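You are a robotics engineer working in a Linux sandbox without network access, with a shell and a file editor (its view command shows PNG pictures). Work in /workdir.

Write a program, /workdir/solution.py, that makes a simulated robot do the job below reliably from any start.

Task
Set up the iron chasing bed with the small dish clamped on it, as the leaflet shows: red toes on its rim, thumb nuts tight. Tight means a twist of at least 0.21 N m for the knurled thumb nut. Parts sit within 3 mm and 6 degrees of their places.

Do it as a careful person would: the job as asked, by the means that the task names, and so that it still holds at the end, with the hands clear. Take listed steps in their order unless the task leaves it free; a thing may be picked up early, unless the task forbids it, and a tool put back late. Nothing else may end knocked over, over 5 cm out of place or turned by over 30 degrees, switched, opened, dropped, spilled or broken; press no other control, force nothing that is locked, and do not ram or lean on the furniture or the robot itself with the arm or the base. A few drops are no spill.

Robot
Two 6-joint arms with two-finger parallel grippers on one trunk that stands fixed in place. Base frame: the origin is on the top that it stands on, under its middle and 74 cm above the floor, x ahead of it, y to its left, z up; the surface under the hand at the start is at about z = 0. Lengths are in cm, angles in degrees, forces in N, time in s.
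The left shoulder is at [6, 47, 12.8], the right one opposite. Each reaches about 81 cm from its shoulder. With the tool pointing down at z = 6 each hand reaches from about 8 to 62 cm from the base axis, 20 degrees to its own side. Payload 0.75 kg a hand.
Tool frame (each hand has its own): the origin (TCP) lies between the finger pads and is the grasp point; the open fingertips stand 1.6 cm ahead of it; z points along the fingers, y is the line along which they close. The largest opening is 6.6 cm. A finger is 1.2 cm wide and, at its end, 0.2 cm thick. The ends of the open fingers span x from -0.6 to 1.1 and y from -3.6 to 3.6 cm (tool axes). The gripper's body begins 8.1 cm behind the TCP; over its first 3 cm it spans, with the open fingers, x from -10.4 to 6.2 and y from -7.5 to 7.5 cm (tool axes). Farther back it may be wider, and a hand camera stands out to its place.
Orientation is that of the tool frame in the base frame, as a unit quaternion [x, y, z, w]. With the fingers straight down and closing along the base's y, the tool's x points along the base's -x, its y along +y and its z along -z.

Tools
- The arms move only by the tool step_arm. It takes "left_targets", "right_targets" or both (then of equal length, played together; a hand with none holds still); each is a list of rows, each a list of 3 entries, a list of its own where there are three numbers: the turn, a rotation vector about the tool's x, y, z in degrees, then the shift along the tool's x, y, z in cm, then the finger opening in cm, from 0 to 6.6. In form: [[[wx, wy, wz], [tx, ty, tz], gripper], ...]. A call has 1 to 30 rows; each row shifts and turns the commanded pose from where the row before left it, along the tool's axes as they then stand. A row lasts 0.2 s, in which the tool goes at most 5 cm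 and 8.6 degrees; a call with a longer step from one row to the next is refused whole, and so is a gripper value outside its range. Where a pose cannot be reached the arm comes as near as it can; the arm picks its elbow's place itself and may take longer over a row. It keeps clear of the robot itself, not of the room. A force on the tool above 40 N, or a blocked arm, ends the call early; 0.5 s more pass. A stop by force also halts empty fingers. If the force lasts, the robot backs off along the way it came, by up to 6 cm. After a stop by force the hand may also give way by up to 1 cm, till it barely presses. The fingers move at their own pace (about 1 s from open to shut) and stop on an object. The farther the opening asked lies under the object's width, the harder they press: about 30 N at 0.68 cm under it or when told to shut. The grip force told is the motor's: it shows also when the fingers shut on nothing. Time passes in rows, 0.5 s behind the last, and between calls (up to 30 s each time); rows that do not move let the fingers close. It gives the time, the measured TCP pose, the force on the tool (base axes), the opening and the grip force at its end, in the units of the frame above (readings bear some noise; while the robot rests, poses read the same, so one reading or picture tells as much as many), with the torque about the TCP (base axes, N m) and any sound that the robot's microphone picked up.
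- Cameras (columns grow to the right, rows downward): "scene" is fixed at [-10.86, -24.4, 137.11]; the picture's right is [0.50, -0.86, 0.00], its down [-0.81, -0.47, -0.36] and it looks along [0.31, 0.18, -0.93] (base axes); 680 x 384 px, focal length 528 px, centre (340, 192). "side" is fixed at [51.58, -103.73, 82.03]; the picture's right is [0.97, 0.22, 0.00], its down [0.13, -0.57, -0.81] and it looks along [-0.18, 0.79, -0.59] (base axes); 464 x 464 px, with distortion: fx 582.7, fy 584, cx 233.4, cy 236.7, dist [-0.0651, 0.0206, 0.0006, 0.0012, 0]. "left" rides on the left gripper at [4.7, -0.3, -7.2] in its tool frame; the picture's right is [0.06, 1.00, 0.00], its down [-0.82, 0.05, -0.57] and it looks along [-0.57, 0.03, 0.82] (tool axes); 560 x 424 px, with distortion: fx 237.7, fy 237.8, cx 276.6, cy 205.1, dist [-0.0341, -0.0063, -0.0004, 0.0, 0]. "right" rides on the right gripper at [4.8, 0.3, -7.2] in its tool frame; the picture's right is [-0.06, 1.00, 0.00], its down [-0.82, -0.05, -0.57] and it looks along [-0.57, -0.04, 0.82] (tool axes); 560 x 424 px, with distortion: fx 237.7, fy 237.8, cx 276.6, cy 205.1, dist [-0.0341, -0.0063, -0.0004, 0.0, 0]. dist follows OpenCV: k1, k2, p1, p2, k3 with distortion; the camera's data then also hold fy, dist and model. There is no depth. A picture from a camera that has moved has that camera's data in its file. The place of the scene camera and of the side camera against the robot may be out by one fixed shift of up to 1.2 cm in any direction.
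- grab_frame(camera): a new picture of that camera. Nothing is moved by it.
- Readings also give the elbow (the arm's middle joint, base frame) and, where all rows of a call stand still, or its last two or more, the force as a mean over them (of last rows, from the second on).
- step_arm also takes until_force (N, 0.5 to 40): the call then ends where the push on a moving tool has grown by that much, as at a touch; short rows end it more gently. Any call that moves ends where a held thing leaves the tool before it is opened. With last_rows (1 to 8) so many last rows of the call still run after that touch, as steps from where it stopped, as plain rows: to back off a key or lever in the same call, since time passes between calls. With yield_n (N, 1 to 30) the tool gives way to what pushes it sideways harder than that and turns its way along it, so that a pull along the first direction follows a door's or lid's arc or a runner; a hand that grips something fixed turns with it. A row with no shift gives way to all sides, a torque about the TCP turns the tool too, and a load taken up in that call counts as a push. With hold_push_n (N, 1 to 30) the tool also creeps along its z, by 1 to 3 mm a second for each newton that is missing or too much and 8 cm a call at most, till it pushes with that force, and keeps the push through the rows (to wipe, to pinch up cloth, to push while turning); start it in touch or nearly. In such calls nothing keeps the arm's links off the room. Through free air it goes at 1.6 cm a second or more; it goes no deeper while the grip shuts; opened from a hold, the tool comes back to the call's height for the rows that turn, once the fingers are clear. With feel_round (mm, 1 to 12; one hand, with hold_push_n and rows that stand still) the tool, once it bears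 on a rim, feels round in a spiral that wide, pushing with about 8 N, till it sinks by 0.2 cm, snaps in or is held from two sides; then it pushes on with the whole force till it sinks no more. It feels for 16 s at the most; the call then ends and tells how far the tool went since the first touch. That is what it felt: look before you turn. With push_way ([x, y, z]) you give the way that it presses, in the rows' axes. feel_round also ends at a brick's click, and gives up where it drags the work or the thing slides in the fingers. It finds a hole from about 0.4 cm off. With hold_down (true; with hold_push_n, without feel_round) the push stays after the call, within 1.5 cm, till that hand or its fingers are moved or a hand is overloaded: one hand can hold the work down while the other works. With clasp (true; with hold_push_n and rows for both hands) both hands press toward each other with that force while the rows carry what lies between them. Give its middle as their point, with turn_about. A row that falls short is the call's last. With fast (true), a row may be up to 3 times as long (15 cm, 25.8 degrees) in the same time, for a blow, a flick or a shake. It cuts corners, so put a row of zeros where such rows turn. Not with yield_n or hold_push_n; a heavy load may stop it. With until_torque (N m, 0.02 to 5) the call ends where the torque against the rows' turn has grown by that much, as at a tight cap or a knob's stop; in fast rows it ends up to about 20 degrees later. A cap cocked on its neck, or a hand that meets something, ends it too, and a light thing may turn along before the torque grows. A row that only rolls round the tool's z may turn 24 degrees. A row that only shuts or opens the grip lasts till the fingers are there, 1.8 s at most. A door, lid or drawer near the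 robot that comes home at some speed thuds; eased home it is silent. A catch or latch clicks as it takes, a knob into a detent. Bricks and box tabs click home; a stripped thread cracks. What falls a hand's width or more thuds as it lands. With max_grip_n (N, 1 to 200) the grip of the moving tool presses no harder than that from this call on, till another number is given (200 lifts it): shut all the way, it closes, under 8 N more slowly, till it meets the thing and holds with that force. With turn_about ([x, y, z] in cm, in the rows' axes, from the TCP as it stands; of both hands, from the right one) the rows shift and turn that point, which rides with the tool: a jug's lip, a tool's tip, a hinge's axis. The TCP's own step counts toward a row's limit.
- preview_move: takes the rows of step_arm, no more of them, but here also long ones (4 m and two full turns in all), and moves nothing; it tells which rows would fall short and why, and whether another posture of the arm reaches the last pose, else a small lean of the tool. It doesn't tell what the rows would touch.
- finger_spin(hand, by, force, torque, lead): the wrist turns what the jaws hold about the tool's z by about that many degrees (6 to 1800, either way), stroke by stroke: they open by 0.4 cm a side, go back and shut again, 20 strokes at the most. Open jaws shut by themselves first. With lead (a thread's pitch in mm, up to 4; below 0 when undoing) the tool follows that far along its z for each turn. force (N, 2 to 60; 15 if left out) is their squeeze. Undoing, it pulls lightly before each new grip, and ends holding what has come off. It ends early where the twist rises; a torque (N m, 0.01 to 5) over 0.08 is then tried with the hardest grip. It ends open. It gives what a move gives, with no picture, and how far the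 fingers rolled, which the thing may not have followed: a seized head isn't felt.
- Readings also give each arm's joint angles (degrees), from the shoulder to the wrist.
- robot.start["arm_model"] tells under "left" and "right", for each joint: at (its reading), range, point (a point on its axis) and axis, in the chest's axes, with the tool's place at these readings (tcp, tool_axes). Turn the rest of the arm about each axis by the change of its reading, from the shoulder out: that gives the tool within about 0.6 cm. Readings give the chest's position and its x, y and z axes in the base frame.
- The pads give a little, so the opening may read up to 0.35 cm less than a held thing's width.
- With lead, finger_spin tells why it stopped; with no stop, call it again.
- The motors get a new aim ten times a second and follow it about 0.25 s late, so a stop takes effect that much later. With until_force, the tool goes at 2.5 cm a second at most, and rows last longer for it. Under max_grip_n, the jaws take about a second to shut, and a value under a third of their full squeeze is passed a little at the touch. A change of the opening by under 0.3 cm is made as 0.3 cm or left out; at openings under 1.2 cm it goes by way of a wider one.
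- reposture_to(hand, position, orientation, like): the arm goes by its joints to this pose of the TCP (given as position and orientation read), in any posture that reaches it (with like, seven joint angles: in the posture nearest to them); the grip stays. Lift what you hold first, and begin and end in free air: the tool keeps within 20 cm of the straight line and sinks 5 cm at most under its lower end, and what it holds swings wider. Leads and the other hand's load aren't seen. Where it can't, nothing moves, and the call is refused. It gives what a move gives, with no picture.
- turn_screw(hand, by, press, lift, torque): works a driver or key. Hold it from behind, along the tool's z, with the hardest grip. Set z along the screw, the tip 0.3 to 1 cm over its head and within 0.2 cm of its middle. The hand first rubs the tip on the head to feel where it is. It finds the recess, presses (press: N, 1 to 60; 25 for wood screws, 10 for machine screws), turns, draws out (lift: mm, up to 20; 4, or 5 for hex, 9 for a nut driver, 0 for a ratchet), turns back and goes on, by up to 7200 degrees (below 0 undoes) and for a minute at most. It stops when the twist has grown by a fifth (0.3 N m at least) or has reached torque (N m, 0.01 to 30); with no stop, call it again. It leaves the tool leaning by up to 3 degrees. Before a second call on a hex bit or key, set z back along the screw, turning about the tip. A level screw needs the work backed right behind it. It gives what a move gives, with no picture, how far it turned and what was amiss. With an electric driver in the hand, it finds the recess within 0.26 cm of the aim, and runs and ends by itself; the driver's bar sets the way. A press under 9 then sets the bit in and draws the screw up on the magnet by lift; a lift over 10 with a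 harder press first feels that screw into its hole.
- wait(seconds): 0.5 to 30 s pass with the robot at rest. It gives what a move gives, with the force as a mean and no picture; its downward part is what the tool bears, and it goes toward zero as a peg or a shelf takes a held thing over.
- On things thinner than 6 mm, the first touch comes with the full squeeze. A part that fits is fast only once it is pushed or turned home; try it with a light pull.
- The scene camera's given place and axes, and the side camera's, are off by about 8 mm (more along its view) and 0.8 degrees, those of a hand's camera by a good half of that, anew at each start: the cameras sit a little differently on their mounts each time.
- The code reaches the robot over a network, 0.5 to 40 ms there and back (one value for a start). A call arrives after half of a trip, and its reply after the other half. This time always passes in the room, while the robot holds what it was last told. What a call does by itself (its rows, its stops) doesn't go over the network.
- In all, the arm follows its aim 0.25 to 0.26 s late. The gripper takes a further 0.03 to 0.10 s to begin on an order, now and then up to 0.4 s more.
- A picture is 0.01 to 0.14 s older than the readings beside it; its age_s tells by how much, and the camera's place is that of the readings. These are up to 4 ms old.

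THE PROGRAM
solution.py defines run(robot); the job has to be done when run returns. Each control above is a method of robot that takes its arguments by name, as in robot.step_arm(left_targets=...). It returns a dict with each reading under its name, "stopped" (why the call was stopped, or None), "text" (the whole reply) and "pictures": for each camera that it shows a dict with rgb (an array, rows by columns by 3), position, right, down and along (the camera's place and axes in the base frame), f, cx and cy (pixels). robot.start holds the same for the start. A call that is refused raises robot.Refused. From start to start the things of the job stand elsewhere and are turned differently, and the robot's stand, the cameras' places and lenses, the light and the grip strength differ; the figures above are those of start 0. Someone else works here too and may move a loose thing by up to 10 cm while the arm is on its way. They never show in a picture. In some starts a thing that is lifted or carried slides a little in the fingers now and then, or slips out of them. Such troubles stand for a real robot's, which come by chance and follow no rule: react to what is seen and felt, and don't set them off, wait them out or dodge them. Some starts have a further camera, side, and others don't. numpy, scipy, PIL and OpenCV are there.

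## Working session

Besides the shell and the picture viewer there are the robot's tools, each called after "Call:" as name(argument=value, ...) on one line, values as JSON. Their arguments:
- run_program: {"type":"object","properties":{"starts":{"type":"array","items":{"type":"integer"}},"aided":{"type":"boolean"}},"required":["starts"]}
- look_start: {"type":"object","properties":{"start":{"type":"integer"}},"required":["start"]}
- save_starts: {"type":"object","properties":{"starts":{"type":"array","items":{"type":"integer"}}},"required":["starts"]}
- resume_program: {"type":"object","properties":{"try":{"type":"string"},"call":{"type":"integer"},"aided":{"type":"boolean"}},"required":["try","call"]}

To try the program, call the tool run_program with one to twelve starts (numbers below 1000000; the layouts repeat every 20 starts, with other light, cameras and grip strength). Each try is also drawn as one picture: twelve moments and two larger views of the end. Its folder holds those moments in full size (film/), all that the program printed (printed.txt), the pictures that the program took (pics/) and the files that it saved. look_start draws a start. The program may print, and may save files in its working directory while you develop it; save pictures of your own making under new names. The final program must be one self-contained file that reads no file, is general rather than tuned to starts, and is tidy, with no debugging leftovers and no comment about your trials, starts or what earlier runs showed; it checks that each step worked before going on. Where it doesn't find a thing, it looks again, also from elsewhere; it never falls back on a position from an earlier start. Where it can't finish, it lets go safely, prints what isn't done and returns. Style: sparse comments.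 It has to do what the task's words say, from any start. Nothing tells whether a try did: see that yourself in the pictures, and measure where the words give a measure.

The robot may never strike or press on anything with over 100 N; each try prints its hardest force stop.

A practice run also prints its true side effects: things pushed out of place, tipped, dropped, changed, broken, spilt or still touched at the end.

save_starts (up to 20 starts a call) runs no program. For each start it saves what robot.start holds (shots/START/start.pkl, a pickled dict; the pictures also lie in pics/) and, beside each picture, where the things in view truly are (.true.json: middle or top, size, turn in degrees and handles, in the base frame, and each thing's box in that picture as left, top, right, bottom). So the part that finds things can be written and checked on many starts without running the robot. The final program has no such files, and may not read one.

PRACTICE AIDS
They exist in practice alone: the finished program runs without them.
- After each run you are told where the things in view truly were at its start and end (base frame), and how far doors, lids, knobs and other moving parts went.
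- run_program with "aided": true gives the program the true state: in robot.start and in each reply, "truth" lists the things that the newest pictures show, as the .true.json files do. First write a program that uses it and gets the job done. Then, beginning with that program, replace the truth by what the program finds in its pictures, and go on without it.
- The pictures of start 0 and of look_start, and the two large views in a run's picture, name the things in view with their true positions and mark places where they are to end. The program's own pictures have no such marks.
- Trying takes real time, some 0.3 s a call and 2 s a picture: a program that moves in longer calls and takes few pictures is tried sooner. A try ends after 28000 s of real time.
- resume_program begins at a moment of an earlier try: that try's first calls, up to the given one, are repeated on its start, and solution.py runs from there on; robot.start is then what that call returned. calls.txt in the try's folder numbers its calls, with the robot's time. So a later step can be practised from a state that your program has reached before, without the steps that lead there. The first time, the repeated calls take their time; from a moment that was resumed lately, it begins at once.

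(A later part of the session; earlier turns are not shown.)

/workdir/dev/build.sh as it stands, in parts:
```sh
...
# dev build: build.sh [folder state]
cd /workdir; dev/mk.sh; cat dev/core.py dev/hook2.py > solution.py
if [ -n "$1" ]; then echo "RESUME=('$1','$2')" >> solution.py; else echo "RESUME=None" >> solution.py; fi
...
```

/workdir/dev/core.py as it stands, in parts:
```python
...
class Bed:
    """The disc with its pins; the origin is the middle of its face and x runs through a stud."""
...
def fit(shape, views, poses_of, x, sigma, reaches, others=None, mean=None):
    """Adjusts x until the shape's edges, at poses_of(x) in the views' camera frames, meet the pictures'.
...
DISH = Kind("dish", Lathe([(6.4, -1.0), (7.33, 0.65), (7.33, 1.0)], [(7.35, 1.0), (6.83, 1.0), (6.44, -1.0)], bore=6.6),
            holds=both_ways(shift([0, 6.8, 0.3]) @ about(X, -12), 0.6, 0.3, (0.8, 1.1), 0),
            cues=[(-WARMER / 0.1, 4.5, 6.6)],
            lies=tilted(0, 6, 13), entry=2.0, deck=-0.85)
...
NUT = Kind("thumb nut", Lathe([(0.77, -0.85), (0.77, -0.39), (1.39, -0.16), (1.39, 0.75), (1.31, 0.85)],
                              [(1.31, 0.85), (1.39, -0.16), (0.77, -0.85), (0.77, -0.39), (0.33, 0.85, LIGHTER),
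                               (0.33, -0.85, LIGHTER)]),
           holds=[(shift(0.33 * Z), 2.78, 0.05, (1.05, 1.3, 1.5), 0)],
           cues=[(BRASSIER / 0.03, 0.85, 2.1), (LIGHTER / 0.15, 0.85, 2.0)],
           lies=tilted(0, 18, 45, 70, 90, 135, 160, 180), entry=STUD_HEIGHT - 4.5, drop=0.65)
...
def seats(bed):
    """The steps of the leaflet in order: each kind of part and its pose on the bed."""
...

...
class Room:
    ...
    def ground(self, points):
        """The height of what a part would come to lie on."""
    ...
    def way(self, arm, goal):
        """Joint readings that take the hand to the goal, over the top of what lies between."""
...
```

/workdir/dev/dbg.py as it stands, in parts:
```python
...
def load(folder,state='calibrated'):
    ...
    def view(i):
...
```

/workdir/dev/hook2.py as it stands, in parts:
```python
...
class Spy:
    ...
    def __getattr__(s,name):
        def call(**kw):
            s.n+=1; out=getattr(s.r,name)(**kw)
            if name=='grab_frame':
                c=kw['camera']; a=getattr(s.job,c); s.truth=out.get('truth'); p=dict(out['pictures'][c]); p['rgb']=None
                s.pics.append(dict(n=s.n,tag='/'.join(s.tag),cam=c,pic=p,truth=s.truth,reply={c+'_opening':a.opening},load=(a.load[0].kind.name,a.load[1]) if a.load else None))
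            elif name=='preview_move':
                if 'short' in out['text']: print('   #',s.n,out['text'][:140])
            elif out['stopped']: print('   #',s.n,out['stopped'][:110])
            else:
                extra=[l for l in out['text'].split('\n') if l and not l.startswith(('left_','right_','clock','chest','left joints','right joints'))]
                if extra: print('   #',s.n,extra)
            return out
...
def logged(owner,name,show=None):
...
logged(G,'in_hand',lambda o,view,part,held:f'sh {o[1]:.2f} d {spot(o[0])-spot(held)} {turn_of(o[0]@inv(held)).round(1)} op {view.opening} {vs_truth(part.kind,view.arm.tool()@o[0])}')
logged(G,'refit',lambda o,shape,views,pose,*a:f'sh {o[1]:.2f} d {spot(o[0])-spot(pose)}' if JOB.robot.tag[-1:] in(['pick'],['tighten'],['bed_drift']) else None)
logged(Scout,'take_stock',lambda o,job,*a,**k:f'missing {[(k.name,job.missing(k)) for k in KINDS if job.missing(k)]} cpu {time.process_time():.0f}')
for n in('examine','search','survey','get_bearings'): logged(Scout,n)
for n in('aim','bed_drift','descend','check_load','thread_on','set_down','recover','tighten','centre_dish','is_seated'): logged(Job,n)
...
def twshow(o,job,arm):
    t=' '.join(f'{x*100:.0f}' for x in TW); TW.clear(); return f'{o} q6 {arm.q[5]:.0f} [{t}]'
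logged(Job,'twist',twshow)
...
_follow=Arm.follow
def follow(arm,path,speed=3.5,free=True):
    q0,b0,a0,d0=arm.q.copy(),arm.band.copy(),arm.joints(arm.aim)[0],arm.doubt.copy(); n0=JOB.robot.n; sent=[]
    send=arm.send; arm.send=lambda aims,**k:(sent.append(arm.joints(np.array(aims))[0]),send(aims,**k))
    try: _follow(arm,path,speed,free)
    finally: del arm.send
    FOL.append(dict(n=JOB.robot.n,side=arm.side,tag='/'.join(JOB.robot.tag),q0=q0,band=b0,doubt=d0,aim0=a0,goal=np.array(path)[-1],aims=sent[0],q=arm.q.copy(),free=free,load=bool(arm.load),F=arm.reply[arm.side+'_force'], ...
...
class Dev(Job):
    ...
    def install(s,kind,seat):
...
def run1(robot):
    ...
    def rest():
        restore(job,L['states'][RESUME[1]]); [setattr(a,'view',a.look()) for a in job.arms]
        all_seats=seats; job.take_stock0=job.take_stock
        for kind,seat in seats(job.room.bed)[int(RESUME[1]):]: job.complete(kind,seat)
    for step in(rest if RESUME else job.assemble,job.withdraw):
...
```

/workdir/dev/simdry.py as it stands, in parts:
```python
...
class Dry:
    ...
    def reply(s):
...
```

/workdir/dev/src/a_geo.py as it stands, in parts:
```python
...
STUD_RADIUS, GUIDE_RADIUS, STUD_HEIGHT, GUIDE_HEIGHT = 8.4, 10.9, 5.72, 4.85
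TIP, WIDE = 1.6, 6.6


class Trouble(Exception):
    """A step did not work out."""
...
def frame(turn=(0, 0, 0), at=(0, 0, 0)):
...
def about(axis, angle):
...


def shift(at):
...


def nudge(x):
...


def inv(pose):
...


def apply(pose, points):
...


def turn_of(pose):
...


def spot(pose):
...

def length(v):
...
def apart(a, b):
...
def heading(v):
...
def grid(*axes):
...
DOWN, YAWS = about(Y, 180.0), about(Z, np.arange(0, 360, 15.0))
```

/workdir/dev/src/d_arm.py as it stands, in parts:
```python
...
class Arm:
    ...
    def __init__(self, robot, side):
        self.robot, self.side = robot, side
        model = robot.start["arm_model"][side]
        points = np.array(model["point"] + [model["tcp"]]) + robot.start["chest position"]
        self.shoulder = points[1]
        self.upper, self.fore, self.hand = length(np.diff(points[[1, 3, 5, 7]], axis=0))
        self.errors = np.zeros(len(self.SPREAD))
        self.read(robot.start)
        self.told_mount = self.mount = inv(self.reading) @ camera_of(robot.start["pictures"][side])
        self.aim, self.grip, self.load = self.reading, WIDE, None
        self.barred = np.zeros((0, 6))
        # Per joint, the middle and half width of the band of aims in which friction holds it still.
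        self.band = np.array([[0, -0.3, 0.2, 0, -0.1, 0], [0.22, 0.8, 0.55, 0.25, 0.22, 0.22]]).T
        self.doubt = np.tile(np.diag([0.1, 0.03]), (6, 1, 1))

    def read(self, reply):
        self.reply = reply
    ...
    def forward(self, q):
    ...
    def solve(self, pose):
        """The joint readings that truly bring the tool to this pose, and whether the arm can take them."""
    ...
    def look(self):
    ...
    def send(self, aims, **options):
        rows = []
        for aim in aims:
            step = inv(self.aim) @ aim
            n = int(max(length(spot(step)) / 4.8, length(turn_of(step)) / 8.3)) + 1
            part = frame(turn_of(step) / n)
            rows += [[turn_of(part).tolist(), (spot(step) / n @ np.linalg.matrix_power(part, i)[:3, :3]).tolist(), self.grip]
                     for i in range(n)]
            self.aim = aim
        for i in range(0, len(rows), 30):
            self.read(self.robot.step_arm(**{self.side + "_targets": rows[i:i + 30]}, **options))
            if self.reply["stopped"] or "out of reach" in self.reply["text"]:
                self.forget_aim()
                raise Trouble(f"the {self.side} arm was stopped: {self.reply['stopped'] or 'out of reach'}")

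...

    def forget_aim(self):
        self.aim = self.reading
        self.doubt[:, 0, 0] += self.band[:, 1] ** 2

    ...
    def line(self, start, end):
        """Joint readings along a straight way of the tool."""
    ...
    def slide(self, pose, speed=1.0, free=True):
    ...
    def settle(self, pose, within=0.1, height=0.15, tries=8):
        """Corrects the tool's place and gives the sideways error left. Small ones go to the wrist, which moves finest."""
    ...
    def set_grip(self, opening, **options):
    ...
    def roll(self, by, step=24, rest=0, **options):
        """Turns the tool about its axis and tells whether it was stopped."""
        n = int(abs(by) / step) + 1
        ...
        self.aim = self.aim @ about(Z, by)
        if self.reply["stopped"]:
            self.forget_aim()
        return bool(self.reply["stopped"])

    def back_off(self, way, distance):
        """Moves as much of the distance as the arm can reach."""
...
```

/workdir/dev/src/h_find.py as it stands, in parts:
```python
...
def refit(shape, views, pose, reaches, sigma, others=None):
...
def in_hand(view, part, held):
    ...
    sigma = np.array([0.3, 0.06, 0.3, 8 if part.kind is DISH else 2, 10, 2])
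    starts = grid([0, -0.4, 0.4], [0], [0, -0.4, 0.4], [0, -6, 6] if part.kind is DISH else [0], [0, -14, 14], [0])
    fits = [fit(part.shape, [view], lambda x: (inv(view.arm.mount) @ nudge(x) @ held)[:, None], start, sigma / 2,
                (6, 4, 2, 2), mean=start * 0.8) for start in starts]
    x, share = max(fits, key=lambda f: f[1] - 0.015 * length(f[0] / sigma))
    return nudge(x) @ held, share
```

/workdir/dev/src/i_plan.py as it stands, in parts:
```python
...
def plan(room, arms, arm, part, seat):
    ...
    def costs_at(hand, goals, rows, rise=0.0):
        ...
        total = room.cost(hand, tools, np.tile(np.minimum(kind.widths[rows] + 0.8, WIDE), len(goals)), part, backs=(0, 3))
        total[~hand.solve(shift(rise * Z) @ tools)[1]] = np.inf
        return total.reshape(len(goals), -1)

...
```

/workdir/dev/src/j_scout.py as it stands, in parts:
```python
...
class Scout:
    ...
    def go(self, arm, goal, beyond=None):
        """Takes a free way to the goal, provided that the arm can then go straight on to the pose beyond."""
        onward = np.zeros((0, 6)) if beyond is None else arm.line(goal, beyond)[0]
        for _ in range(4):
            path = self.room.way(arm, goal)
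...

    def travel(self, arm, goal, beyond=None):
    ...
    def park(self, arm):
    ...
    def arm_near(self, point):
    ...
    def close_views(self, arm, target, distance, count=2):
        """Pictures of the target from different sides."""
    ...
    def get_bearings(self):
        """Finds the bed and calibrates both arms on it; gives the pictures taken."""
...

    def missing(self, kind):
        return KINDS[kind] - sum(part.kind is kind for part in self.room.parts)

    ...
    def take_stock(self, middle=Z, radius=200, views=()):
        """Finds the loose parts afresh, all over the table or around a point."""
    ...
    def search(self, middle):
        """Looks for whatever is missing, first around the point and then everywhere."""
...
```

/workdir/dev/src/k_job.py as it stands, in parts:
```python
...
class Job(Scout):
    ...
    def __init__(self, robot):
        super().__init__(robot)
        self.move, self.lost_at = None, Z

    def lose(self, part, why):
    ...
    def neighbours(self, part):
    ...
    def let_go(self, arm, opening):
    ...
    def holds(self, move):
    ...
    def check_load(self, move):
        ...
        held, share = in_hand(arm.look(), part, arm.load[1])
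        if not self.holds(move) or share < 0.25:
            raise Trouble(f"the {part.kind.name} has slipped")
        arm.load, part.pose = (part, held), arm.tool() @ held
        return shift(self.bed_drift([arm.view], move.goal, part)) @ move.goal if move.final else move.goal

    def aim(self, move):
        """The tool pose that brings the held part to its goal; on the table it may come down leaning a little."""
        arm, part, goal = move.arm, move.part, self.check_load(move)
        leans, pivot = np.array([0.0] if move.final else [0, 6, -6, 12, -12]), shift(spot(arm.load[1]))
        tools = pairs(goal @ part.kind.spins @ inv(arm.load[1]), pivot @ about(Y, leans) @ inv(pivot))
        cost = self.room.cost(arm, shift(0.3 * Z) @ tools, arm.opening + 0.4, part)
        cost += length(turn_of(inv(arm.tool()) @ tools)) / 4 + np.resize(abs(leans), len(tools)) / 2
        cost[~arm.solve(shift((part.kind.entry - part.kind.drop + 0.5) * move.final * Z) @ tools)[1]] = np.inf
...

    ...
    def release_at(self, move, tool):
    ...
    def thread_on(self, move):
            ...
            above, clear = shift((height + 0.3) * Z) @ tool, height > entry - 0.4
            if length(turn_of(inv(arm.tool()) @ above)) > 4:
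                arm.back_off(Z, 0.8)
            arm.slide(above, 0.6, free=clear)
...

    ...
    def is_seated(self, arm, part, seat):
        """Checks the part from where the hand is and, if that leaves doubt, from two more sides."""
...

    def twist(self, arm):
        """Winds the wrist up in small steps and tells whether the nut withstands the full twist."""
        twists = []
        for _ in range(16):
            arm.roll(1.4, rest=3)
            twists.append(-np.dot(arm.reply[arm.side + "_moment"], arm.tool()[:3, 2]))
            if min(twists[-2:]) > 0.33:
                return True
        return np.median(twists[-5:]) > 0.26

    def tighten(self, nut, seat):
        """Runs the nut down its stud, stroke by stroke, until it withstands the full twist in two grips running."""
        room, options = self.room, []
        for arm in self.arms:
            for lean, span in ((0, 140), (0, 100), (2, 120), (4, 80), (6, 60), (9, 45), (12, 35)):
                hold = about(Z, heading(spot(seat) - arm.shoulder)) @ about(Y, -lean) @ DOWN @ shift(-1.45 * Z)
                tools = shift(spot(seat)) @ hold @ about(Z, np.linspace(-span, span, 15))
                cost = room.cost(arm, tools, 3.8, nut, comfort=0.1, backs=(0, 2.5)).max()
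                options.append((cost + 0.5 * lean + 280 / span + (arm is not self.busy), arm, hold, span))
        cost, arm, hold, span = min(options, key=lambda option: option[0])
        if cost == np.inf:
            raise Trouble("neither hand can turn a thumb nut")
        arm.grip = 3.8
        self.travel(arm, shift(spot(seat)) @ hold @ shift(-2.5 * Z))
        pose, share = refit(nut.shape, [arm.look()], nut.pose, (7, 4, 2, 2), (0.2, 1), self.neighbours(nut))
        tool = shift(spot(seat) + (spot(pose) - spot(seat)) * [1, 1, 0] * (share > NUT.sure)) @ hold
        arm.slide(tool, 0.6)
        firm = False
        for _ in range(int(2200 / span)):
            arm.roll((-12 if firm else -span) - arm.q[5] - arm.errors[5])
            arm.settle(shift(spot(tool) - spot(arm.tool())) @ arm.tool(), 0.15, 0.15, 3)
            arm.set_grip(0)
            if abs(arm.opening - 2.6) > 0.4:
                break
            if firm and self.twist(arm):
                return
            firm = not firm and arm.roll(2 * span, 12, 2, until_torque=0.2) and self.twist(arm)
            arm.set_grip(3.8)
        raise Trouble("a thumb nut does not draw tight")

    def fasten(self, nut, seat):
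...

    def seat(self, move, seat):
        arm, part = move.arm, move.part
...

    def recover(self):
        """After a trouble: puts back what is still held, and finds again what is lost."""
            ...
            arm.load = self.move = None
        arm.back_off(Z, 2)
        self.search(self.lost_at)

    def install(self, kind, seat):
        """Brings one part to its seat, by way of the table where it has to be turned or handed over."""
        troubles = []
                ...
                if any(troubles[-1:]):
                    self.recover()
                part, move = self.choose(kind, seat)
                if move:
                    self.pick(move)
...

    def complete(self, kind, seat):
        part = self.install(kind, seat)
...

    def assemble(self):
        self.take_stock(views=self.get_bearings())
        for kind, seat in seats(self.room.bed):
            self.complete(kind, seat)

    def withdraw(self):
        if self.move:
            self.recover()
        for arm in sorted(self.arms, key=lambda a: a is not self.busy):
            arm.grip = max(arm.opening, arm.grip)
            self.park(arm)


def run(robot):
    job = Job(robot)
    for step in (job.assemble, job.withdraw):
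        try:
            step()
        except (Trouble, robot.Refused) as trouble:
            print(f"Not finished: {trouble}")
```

```bash
cd /workdir; python3 - <<'E'
def sub(f,a,b):
    p='dev/src/'+f; s=open(p).read(); assert s.count(a)==1,(f,a,s.count(a)); open(p,'w').write(s.replace(a,b))
def between(f,a,b,new):
    p='dev/src/'+f; s=open(p).read(); i=s.index(a); j=s.index(b,i) if b else len(s); open(p,'w').write(s[:i]+new+s[j:])
sub('d_arm.py',"[[0, -0.3, 0.2, 0, -0.1, 0],","[[0, -0.9, -0.4, 0, -0.1, 0],")
sub('d_arm.py',"""        self.doubt = np.tile(np.diag([0.1, 0.03]), (6, 1, 1))
""","""        self.doubt = np.tile(np.diag([0.1, 0.03]), (6, 1, 1))
        self.reset_aim()
""")
sub('d_arm.py',"""                self.forget_aim()
                raise Trouble(f"the {self.side} arm was stopped: {self.reply['stopped'] or 'out of reach'}")""",
"""                why = self.reply["stopped"] or "out of reach"
                self.reset_aim()
                raise Trouble(f"the {self.side} arm was held up: {why}")""")
between('d_arm.py',"    def forget_aim","    def follow",'''    def reset_aim(self):
        """A stop changes the robot's commanded pose; this sets it to a known one that holds the arm still."""
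        aim = self.forward(self.q + self.band[:, 0])
        try:
            self.read(self.robot.reposture_to(hand=self.side, position=spot(aim).tolist(), like=self.reply[self.side + "_joint angles"],
                                              orientation=Rotation.from_matrix(aim[:3, :3]).as_quat().tolist()))
            self.aim, self.adrift = aim, bool(self.reply["stopped"])
        except self.robot.Refused:
            self.aim, self.adrift = self.reading, True

''')
sub('d_arm.py',"""        if self.reply["stopped"]:
            self.forget_aim()
        return bool(self.reply["stopped"])""","""        stopped = bool(self.reply["stopped"])
        if stopped:
            self.reset_aim()
        return stopped""")
sub('d_arm.py',"""        self.aim, self.grip, self.load = self.reading, WIDE, None
""","""        self.grip, self.load = WIDE, None
""")
sub('j_scout.py',"""        onward = np.zeros((0, 6)) if beyond is None else arm.line(goal, beyond)[0]
""","""        if arm.adrift:
            arm.reset_aim()
        onward = np.zeros((0, 6)) if beyond is None else arm.line(goal, beyond)[0]
""")
sub('j_scout.py',"""    def missing(self, kind):""",'''    def check_bed(self):
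        """Looks whether the bed has been pushed, and if so takes over its new place."""
        room = self.room
        placed = [part for part in room.parts if part.placed]
        views = self.close_views(self.arm_near(spot(room.bed)), spot(room.bed), 25)
        fits = [refit(Bed(), views, room.bed @ about(Z, turn), (14, 9, 5, 3, 2, 2), (1, 2), [(p.shape, p.pose) for p in placed])
                for turn in (0, -4, 4) if views]
        bed, share = max(fits, key=lambda f: f[1], default=(None, 0))
        if share > 0.3:
            step = inv(room.bed) @ bed
            step = frame(turn_of(step) * Z, spot(step) * [1, 1, 0])
            if length(spot(step)) > 0.2 or length(turn_of(step)) > 1.2:
                for part in placed:
                    part.pose = room.bed @ step @ inv(room.bed) @ part.pose
                room.bed = room.bed @ step

    def missing(self, kind):''')
sub('i_plan.py',"""        total[~hand.solve(shift(rise * Z) @ tools)[1]] = np.inf
""","""        q, ok = hand.solve(shift(rise * Z) @ tools)
        total += np.where(ok, (np.maximum(30 - q[:, 2], 0) / 5) ** 2, np.inf)
""")
sub('h_find.py',"""    starts = grid([0, -0.4, 0.4], [0], [0, -0.4, 0.4], [0, -6, 6] if part.kind is DISH else [0], [0, -14, 14], [0])
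    fits = [fit(part.shape, [view], lambda x: (inv(view.arm.mount) @ nudge(x) @ held)[:, None], start, sigma / 2,
                (6, 4, 2, 2), mean=start * 0.8) for start in starts]
    x, share = max(fits, key=lambda f: f[1] - 0.015 * length(f[0] / sigma))
    return nudge(x) @ held, share""","""    fits = []
    for slides, swings in (([0, -0.4, 0.4], [0, -14, 14]), ([0, -0.9, 0.9], [0, -22, 22, -40, 40])):
        starts = grid(slides, [0], slides, [0, -6, 6] if part.kind is DISH else [0], swings, [0])
        fits += [fit(part.shape, [view], lambda x: (inv(view.arm.mount) @ nudge(x) @ held)[:, None], start, sigma / 2,
                     (6, 4, 2, 2), mean=start * 0.8) for start in starts]
        x, share = max(fits, key=lambda f: f[1] - 0.015 * length(f[0] / sigma))
        if share > 0.32:
            break
    return nudge(x) @ held, share""")
sub('k_job.py',"""        if not self.holds(move) or share < 0.25:
            raise Trouble(f"the {part.kind.name} has slipped")
        arm.load, part.pose = (part, held), arm.tool() @ held
""","""        if not self.holds(move):
            raise Trouble(f"the {part.kind.name} has slipped out")
        if share > 0.28:
            arm.load = part, held
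        part.pose = arm.tool() @ arm.load[1]
""")
sub('k_job.py',"np.array([0.0] if move.final else [0, 6, -6, 12, -12]), shift(spot(arm.load[1]))","np.array([0, 1, -1, 2, -2]) * (2 if move.final else 6), shift(spot(arm.load[1]))")
sub('k_job.py',"np.resize(abs(leans), len(tools)) / 2","np.resize([0, 3, 3, 6, 6], len(tools))")
sub('k_job.py',"goal; on the table it may come down leaning a little.","goal, leaning a little if the arm needs that.")
sub('k_job.py',"            if length(turn_of(inv(arm.tool()) @ above)) > 4:\n                arm.back_off(Z, 0.8)","            if clear and length(turn_of(inv(arm.tool()) @ above)) > 4:\n                arm.back_off(Z, 0.8)")
between('k_job.py',"    def twist(self","    def seat(self",'''    def twist(self, arm):
        """Winds the wrist up in small steps and gives the twist that the nut took before it or the fingers gave."""
        twists, best, start = [0.0], 0.0, arm.q[5]
        while best < FIRM and arm.q[5] - start < 36 and len(twists) < 24 and sum(t > 0.2 for t in twists) < 8:
            if arm.roll(1.4 if twists[-1] > 0.12 else 2.8, rest=3):
                break
            twists.append(-np.dot(arm.reply[arm.side + "_moment"], arm.tool()[:3, 2]))
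            best = max(best, np.mean(twists[-2:]))
            if best > 0.2 and np.mean(twists[-2:]) < best - 0.06:
                break
        return best

    def reach_nut(self, nut, seat):
        """Sets the handier hand round the nut; gives the arm, the tool's place and how far it can roll either way."""
        options = []
        for arm in self.arms:
            for lean, span in ((0, 140), (0, 100), (2, 120), (4, 80), (6, 60), (9, 45), (12, 35)):
                hold = about(Z, heading(spot(seat) - arm.shoulder)) @ about(Y, -lean) @ DOWN @ shift(-1.45 * Z)
                tools = shift(spot(seat)) @ hold @ about(Z, np.linspace(-span, span, 15))
                cost = self.room.cost(arm, tools, 3.8, nut, comfort=0.1, backs=(0, 2.5)).max()
                options.append((cost + 0.5 * lean + 280 / span + (arm is not self.busy), arm, hold, span))
        cost, arm, hold, span = min(options, key=lambda option: option[0])
        if cost == np.inf:
            raise Trouble("neither hand can turn a thumb nut")
        arm.grip = 3.8
        self.travel(arm, shift(spot(seat)) @ hold @ shift(-2.5 * Z))
        pose, share = refit(nut.shape, [arm.look()], nut.pose, (7, 4, 2, 2), (0.2, 1), self.neighbours(nut))
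        tool = shift(spot(seat) + (spot(pose) - spot(seat)) * [1, 1, 0] * (share > NUT.sure)) @ hold
        if arm.settle(tool @ shift(-2.2 * Z), 0.15, 0.35) > 0.3:
            raise Trouble("the hand does not settle over a thumb nut")
        arm.slide(tool, 0.5, free=False)
        return arm, spot(tool), span

    def tighten(self, nut, seat):
        """Runs the nut down in long strokes; once it is snug, twists it with the middle of the pads."""
        arm, place, span = self.reach_nut(nut, seat)
        snug, twists = False, []
        for _ in range(int(2200 / span) + 5):
            arm.settle(shift(place - spot(arm.tool())) @ arm.tool(), 0.4, 0.3, 2)
            arm.roll((-18 + 11 * (1 - len(twists) % 3) if snug else -span) - arm.q[5] - arm.errors[5])
            arm.settle(shift(place - spot(arm.tool())) @ arm.tool() @ shift(-0.3 * snug * X), 0.12, 0.15, 4)
            arm.set_grip(0)
            if abs(arm.opening - 2.6) > 0.4:
                raise Trouble("the fingers have missed a thumb nut")
            if snug:
                twists.append(self.twist(arm))
                if max(twists) >= (FIRM if len(twists) < 4 else ENOUGH):
                    return
                snug = twists[-1] > 0.13
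            else:
                snug = arm.roll(2 * span, 12, 2, until_torque=0.2)
            arm.set_grip(3.8)
        raise Trouble("a thumb nut does not draw tight")

    def fasten(self, nut, place):
        for _ in range(4):
            seat = self.room.bed @ place
            try:
                self.tighten(nut, seat)
                self.let_go(self.busy, 3.8)
                nut.pose = seat
                if self.is_seated(self.busy, nut, seat):
                    return
            except Trouble as trouble:
                print(trouble)
                self.let_go(self.busy, 3.8)
            self.check_bed()
        raise Trouble("a thumb nut could not be tightened")

''')
sub('a_geo.py',"TIP, WIDE = 1.6, 6.6\n","WIDE = 6.6\n# Readings of a tight nut's twist, in N m; about 0.05 of them is the wrist's own friction.\nFIRM, ENOUGH = 0.33, 0.27\n")
sub('k_job.py',"""        arm.back_off(Z, 2)
        self.search(self.lost_at)
""","""        arm.back_off(Z, 2)
        if apart(spot(arm.tool()), spot(self.room.bed)) < 15:
            self.check_bed()
        self.search(self.lost_at)
""")
sub('k_job.py',"    def install(self, kind, seat):","    def install(self, kind, place):")
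sub('k_job.py',"""                    self.recover()
                part, move""","""                    self.recover()
                seat = self.room.bed @ place
                part, move""")
between('k_job.py',"    def complete(self",None,'''    def assemble(self):
        self.take_stock(views=self.get_bearings())
        while self.steps:
            self.complete(*self.steps[0])
            self.steps.pop(0)

    def complete(self, kind, place):
        part = self.install(kind, place)
        if kind is NUT:
            self.fasten(part, place)

    def withdraw(self):
        if self.move:
            self.put_back(self.move)
        for arm in sorted(self.arms, key=lambda a: a is not self.busy):
            self.park(arm)


def run(robot):
    job = Job(robot)
    for stage in (job.assemble, job.withdraw):
        try:
            stage()
        except (Trouble, robot.Refused) as trouble:
            print(f"Giving up: {trouble}")
    print("Not done: " + ", ".join(kind.name for kind, _ in job.steps) if job.steps else "The dish is clamped on the bed.")
''')
between('k_job.py',"    def recover(self","        arm.back_off(Z, 2)\n",'''    def put_back(self, move):
        """Returns the part to where it was taken from, or notes it as lost if the hand is empty."""
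        arm, part = move.arm, move.part
        arm.set_grip(0)
        part.pose = arm.tool() @ arm.load[1]
        if not self.holds(move):
            self.lose(part, "fell")
            arm.load = self.move = None
            return
        if move.final and apart(spot(part.pose), spot(move.goal)) < 1:
            arm.back_off(Z, max(move.goal[2, 3] + part.kind.entry + 1 - part.pose[2, 3], 0.5))
        tool = move.origin @ move.pick
        hull = apply(tool @ arm.load[1], part.shape.hull)
        tool = shift(Z * max((self.room.ground(hull) - hull[:, 2]).max(), 0)) @ tool
        self.travel(arm, shift(2 * Z) @ tool)
        self.release_at(move, tool)

    def recover(self):
        """After a trouble: empties the hand and finds again whatever is lost."""
        arm = self.busy
        if self.move:
            self.put_back(self.move)
''')
sub('k_job.py',"        self.move, self.lost_at = None, Z\n","        self.move, self.lost_at, self.steps = None, Z, seats(np.eye(4))\n")
h=open('dev/hook2.py').read()
h=h.replace("for kind,seat in seats(job.room.bed)[int(RESUME[1]):]","for kind,seat in seats(np.eye(4))[int(RESUME[1]):]")
h=h.replace("'chest','left joints','right joints'))]","'chest','left joints','right joints','stops so far'))]")
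h=h.replace("return f'{o} q6","return f'{o:.2f} op {arm.opening} q6")
h=h.replace("for n in('examine',","logged(Scout,'check_bed',lambda o,job:f'{spot(job.room.bed)} {turn_of(job.room.bed)}')\nlogged(Arm,'reset_aim',lambda o,arm:'ADRIFT' if arm.adrift else None)\nlogged(Job,'reach_nut',lambda o,*a:f'{o[0].side} span {o[2]}')\nfor n in('examine',")
h=h.replace("JOB.robot.tag[-1:] in(['pick'],['tighten'],['bed_drift'])","JOB.robot.tag[-1:] in(['pick'],['reach_nut'],['bed_drift'],['check_bed'])")
h=h.replace("            elif name=='preview_move':","""            elif name=='step_arm' and s.job.drops and s.inject(kw,out): return s.last
            elif name=='preview_move':""") if False else h
open('dev/hook2.py','w').write(h)
E
grep -n "TIP" dev/src/*.py; dev/build.sh; cat > /tmp/f2.py <<'E'
import pickle,sys,glob,numpy as np
np.set_printoptions(precision=2,suppress=True,linewidth=200)
for run in sorted(glob.glob(f'/workdir/runs/{sys.argv[1]}_*')):
    F=pickle.load(open(run+'/log.pkl','rb'))['fol']
    for side in('left','right'):
        G=[f for f in F if f['side']==side and f['free']]
        small=[f for f in G if abs(f['goal']-f['q0']).max()<2]; big=[f for f in G if abs(f['goal']-f['q0']).max()>10]
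        rms=lambda L:np.sqrt(np.mean([(f['q']-f['goal'])**2 for f in L],0)) if L else None
        B=np.array([f['band'] for f in G])
        print(run[-8:],side[0],len(small),'small',rms(small),'big',rms(big),'centre',B[:,:5,0].mean(0),'sd',B[:,:5,0].std(0),'half',B[:,:5,1].mean(0))
E
python3 /tmp/f2.py 016
```

```text
start202 l 75 small [0.12 0.23 0.39 0.14 0.3  0.29] big [0.36 0.64 0.78 0.48 0.38 0.46] centre [ 0.11  0.04 -0.58 -0.19  0.27] sd [0.2  0.32 0.42 0.31 0.28] half [0.15 0.62 0.49 0.15 0.23]
start202 r 113 small [0.07 0.23 0.56 0.15 0.42 0.28] big [0.28 0.73 0.95 0.41 0.53 0.39] centre [ 0.16 -0.75  0.6  -0.15 -0.41] sd [0.14 0.48 0.69 0.27 0.46] half [0.14 0.7  0.38 0.16 0.2 ]
start203 l 75 small [0.08 0.31 0.72 0.14 0.48 0.25] big [0.24 0.99 1.4  0.58 0.65 0.42] centre [ 0.05 -0.98  1.16 -0.05 -0.72] sd [0.17 0.77 1.11 0.36 0.69] half [0.16 0.63 0.31 0.21 0.18]
start203 r 57 small [0.07 0.19 0.43 0.15 0.35 0.58] big [0.39 0.5  0.47 0.53 0.34 0.41] centre [ 0.   -0.36  0.02  0.01 -0.2 ] sd [0.17 0.51 0.41 0.31 0.26] half [0.13 0.62 0.23 0.19 0.14]
start205 l 54 small [0.1  0.11 0.15 0.2  0.32 0.43] big [0.44 0.46 0.47 0.6  0.6  0.56] centre [ 0.1  -0.47  0.24 -0.2  -0.05] sd [0.42 0.37 0.45 0.42 0.4 ] half [0.21 0.61 0.39 0.23 0.24]
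start205 r 41 small [0.07 0.19 0.43 0.16 0.32 0.15] big [0.44 0.59 0.41 0.63 0.34 0.54] centre [-0.03 -0.27 -0.27 -0.11  0.19] sd [0.23 0.4  0.34 0.4  0.28] half [0.1  0.68 0.28 0.2  0.26]
start206 l 82 small [0.1  0.18 0.29 0.17 0.29 0.36] big [0.24 0.73 1.19 0.53 0.62 0.37] centre [-0.03 -0.7   0.39  0.05 -0.18] sd [0.21 0.56 0.66 0.37 0.4 ] half [0.15 0.65 0.31 0.18 0.15]
start206 r 37 small [0.07 0.33 0.54 0.18 0.38 0.47] big [0.41 0.57 0.72 0.59 0.42 0.47] centre [-0.09 -0.48  0.24 -0.13 -0.27] sd [0.21 0.51 0.48 0.28 0.35] half [0.11 0.65 0.17 0.18 0.14]
start216 l 75 small [0.09 0.2  0.42 0.22 0.28 0.51] big [0.33 0.98 1.15 0.75 0.57 0.63] centre [ 0.08 -0.65  0.49 -0.25 -0.35] sd [0.43 0.57 0.79 0.6  0.45] half [0.15 0.67 0.39 0.31 0.21]
start216 r 18 small [0.04 0.13 0.19 0.15 0.23 0.2 ] big [0.34 0.44 0.31 0.54 0.23 0.42] centre [ 0.09 -0.   -0.29 -0.07 -0.11] sd [0.21 0.41 0.29 0.35 0.18] half [0.11 0.61 0.27 0.16 0.16]
start217 l 59 small [0.07 0.2  0.38 0.14 0.31 0.55] big [0.22 1.04 1.9  0.53 0.93 0.63] centre [ 0.06 -0.53  0.17 -0.22 -0.18] sd [0.18 0.56 0.55 0.41 0.37] half [0.12 0.69 0.42 0.18 0.23]
start217 r 59 small [0.07 0.31 0.64 0.14 0.44 0.23] big [0.34 0.93 1.32 0.6  0.74 0.44] centre [-0.04 -0.61  0.22 -0.37 -0.28] sd [0.19 0.55 0.62 0.44 0.46] half [0.1  0.68 0.24 0.2  0.17]
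```

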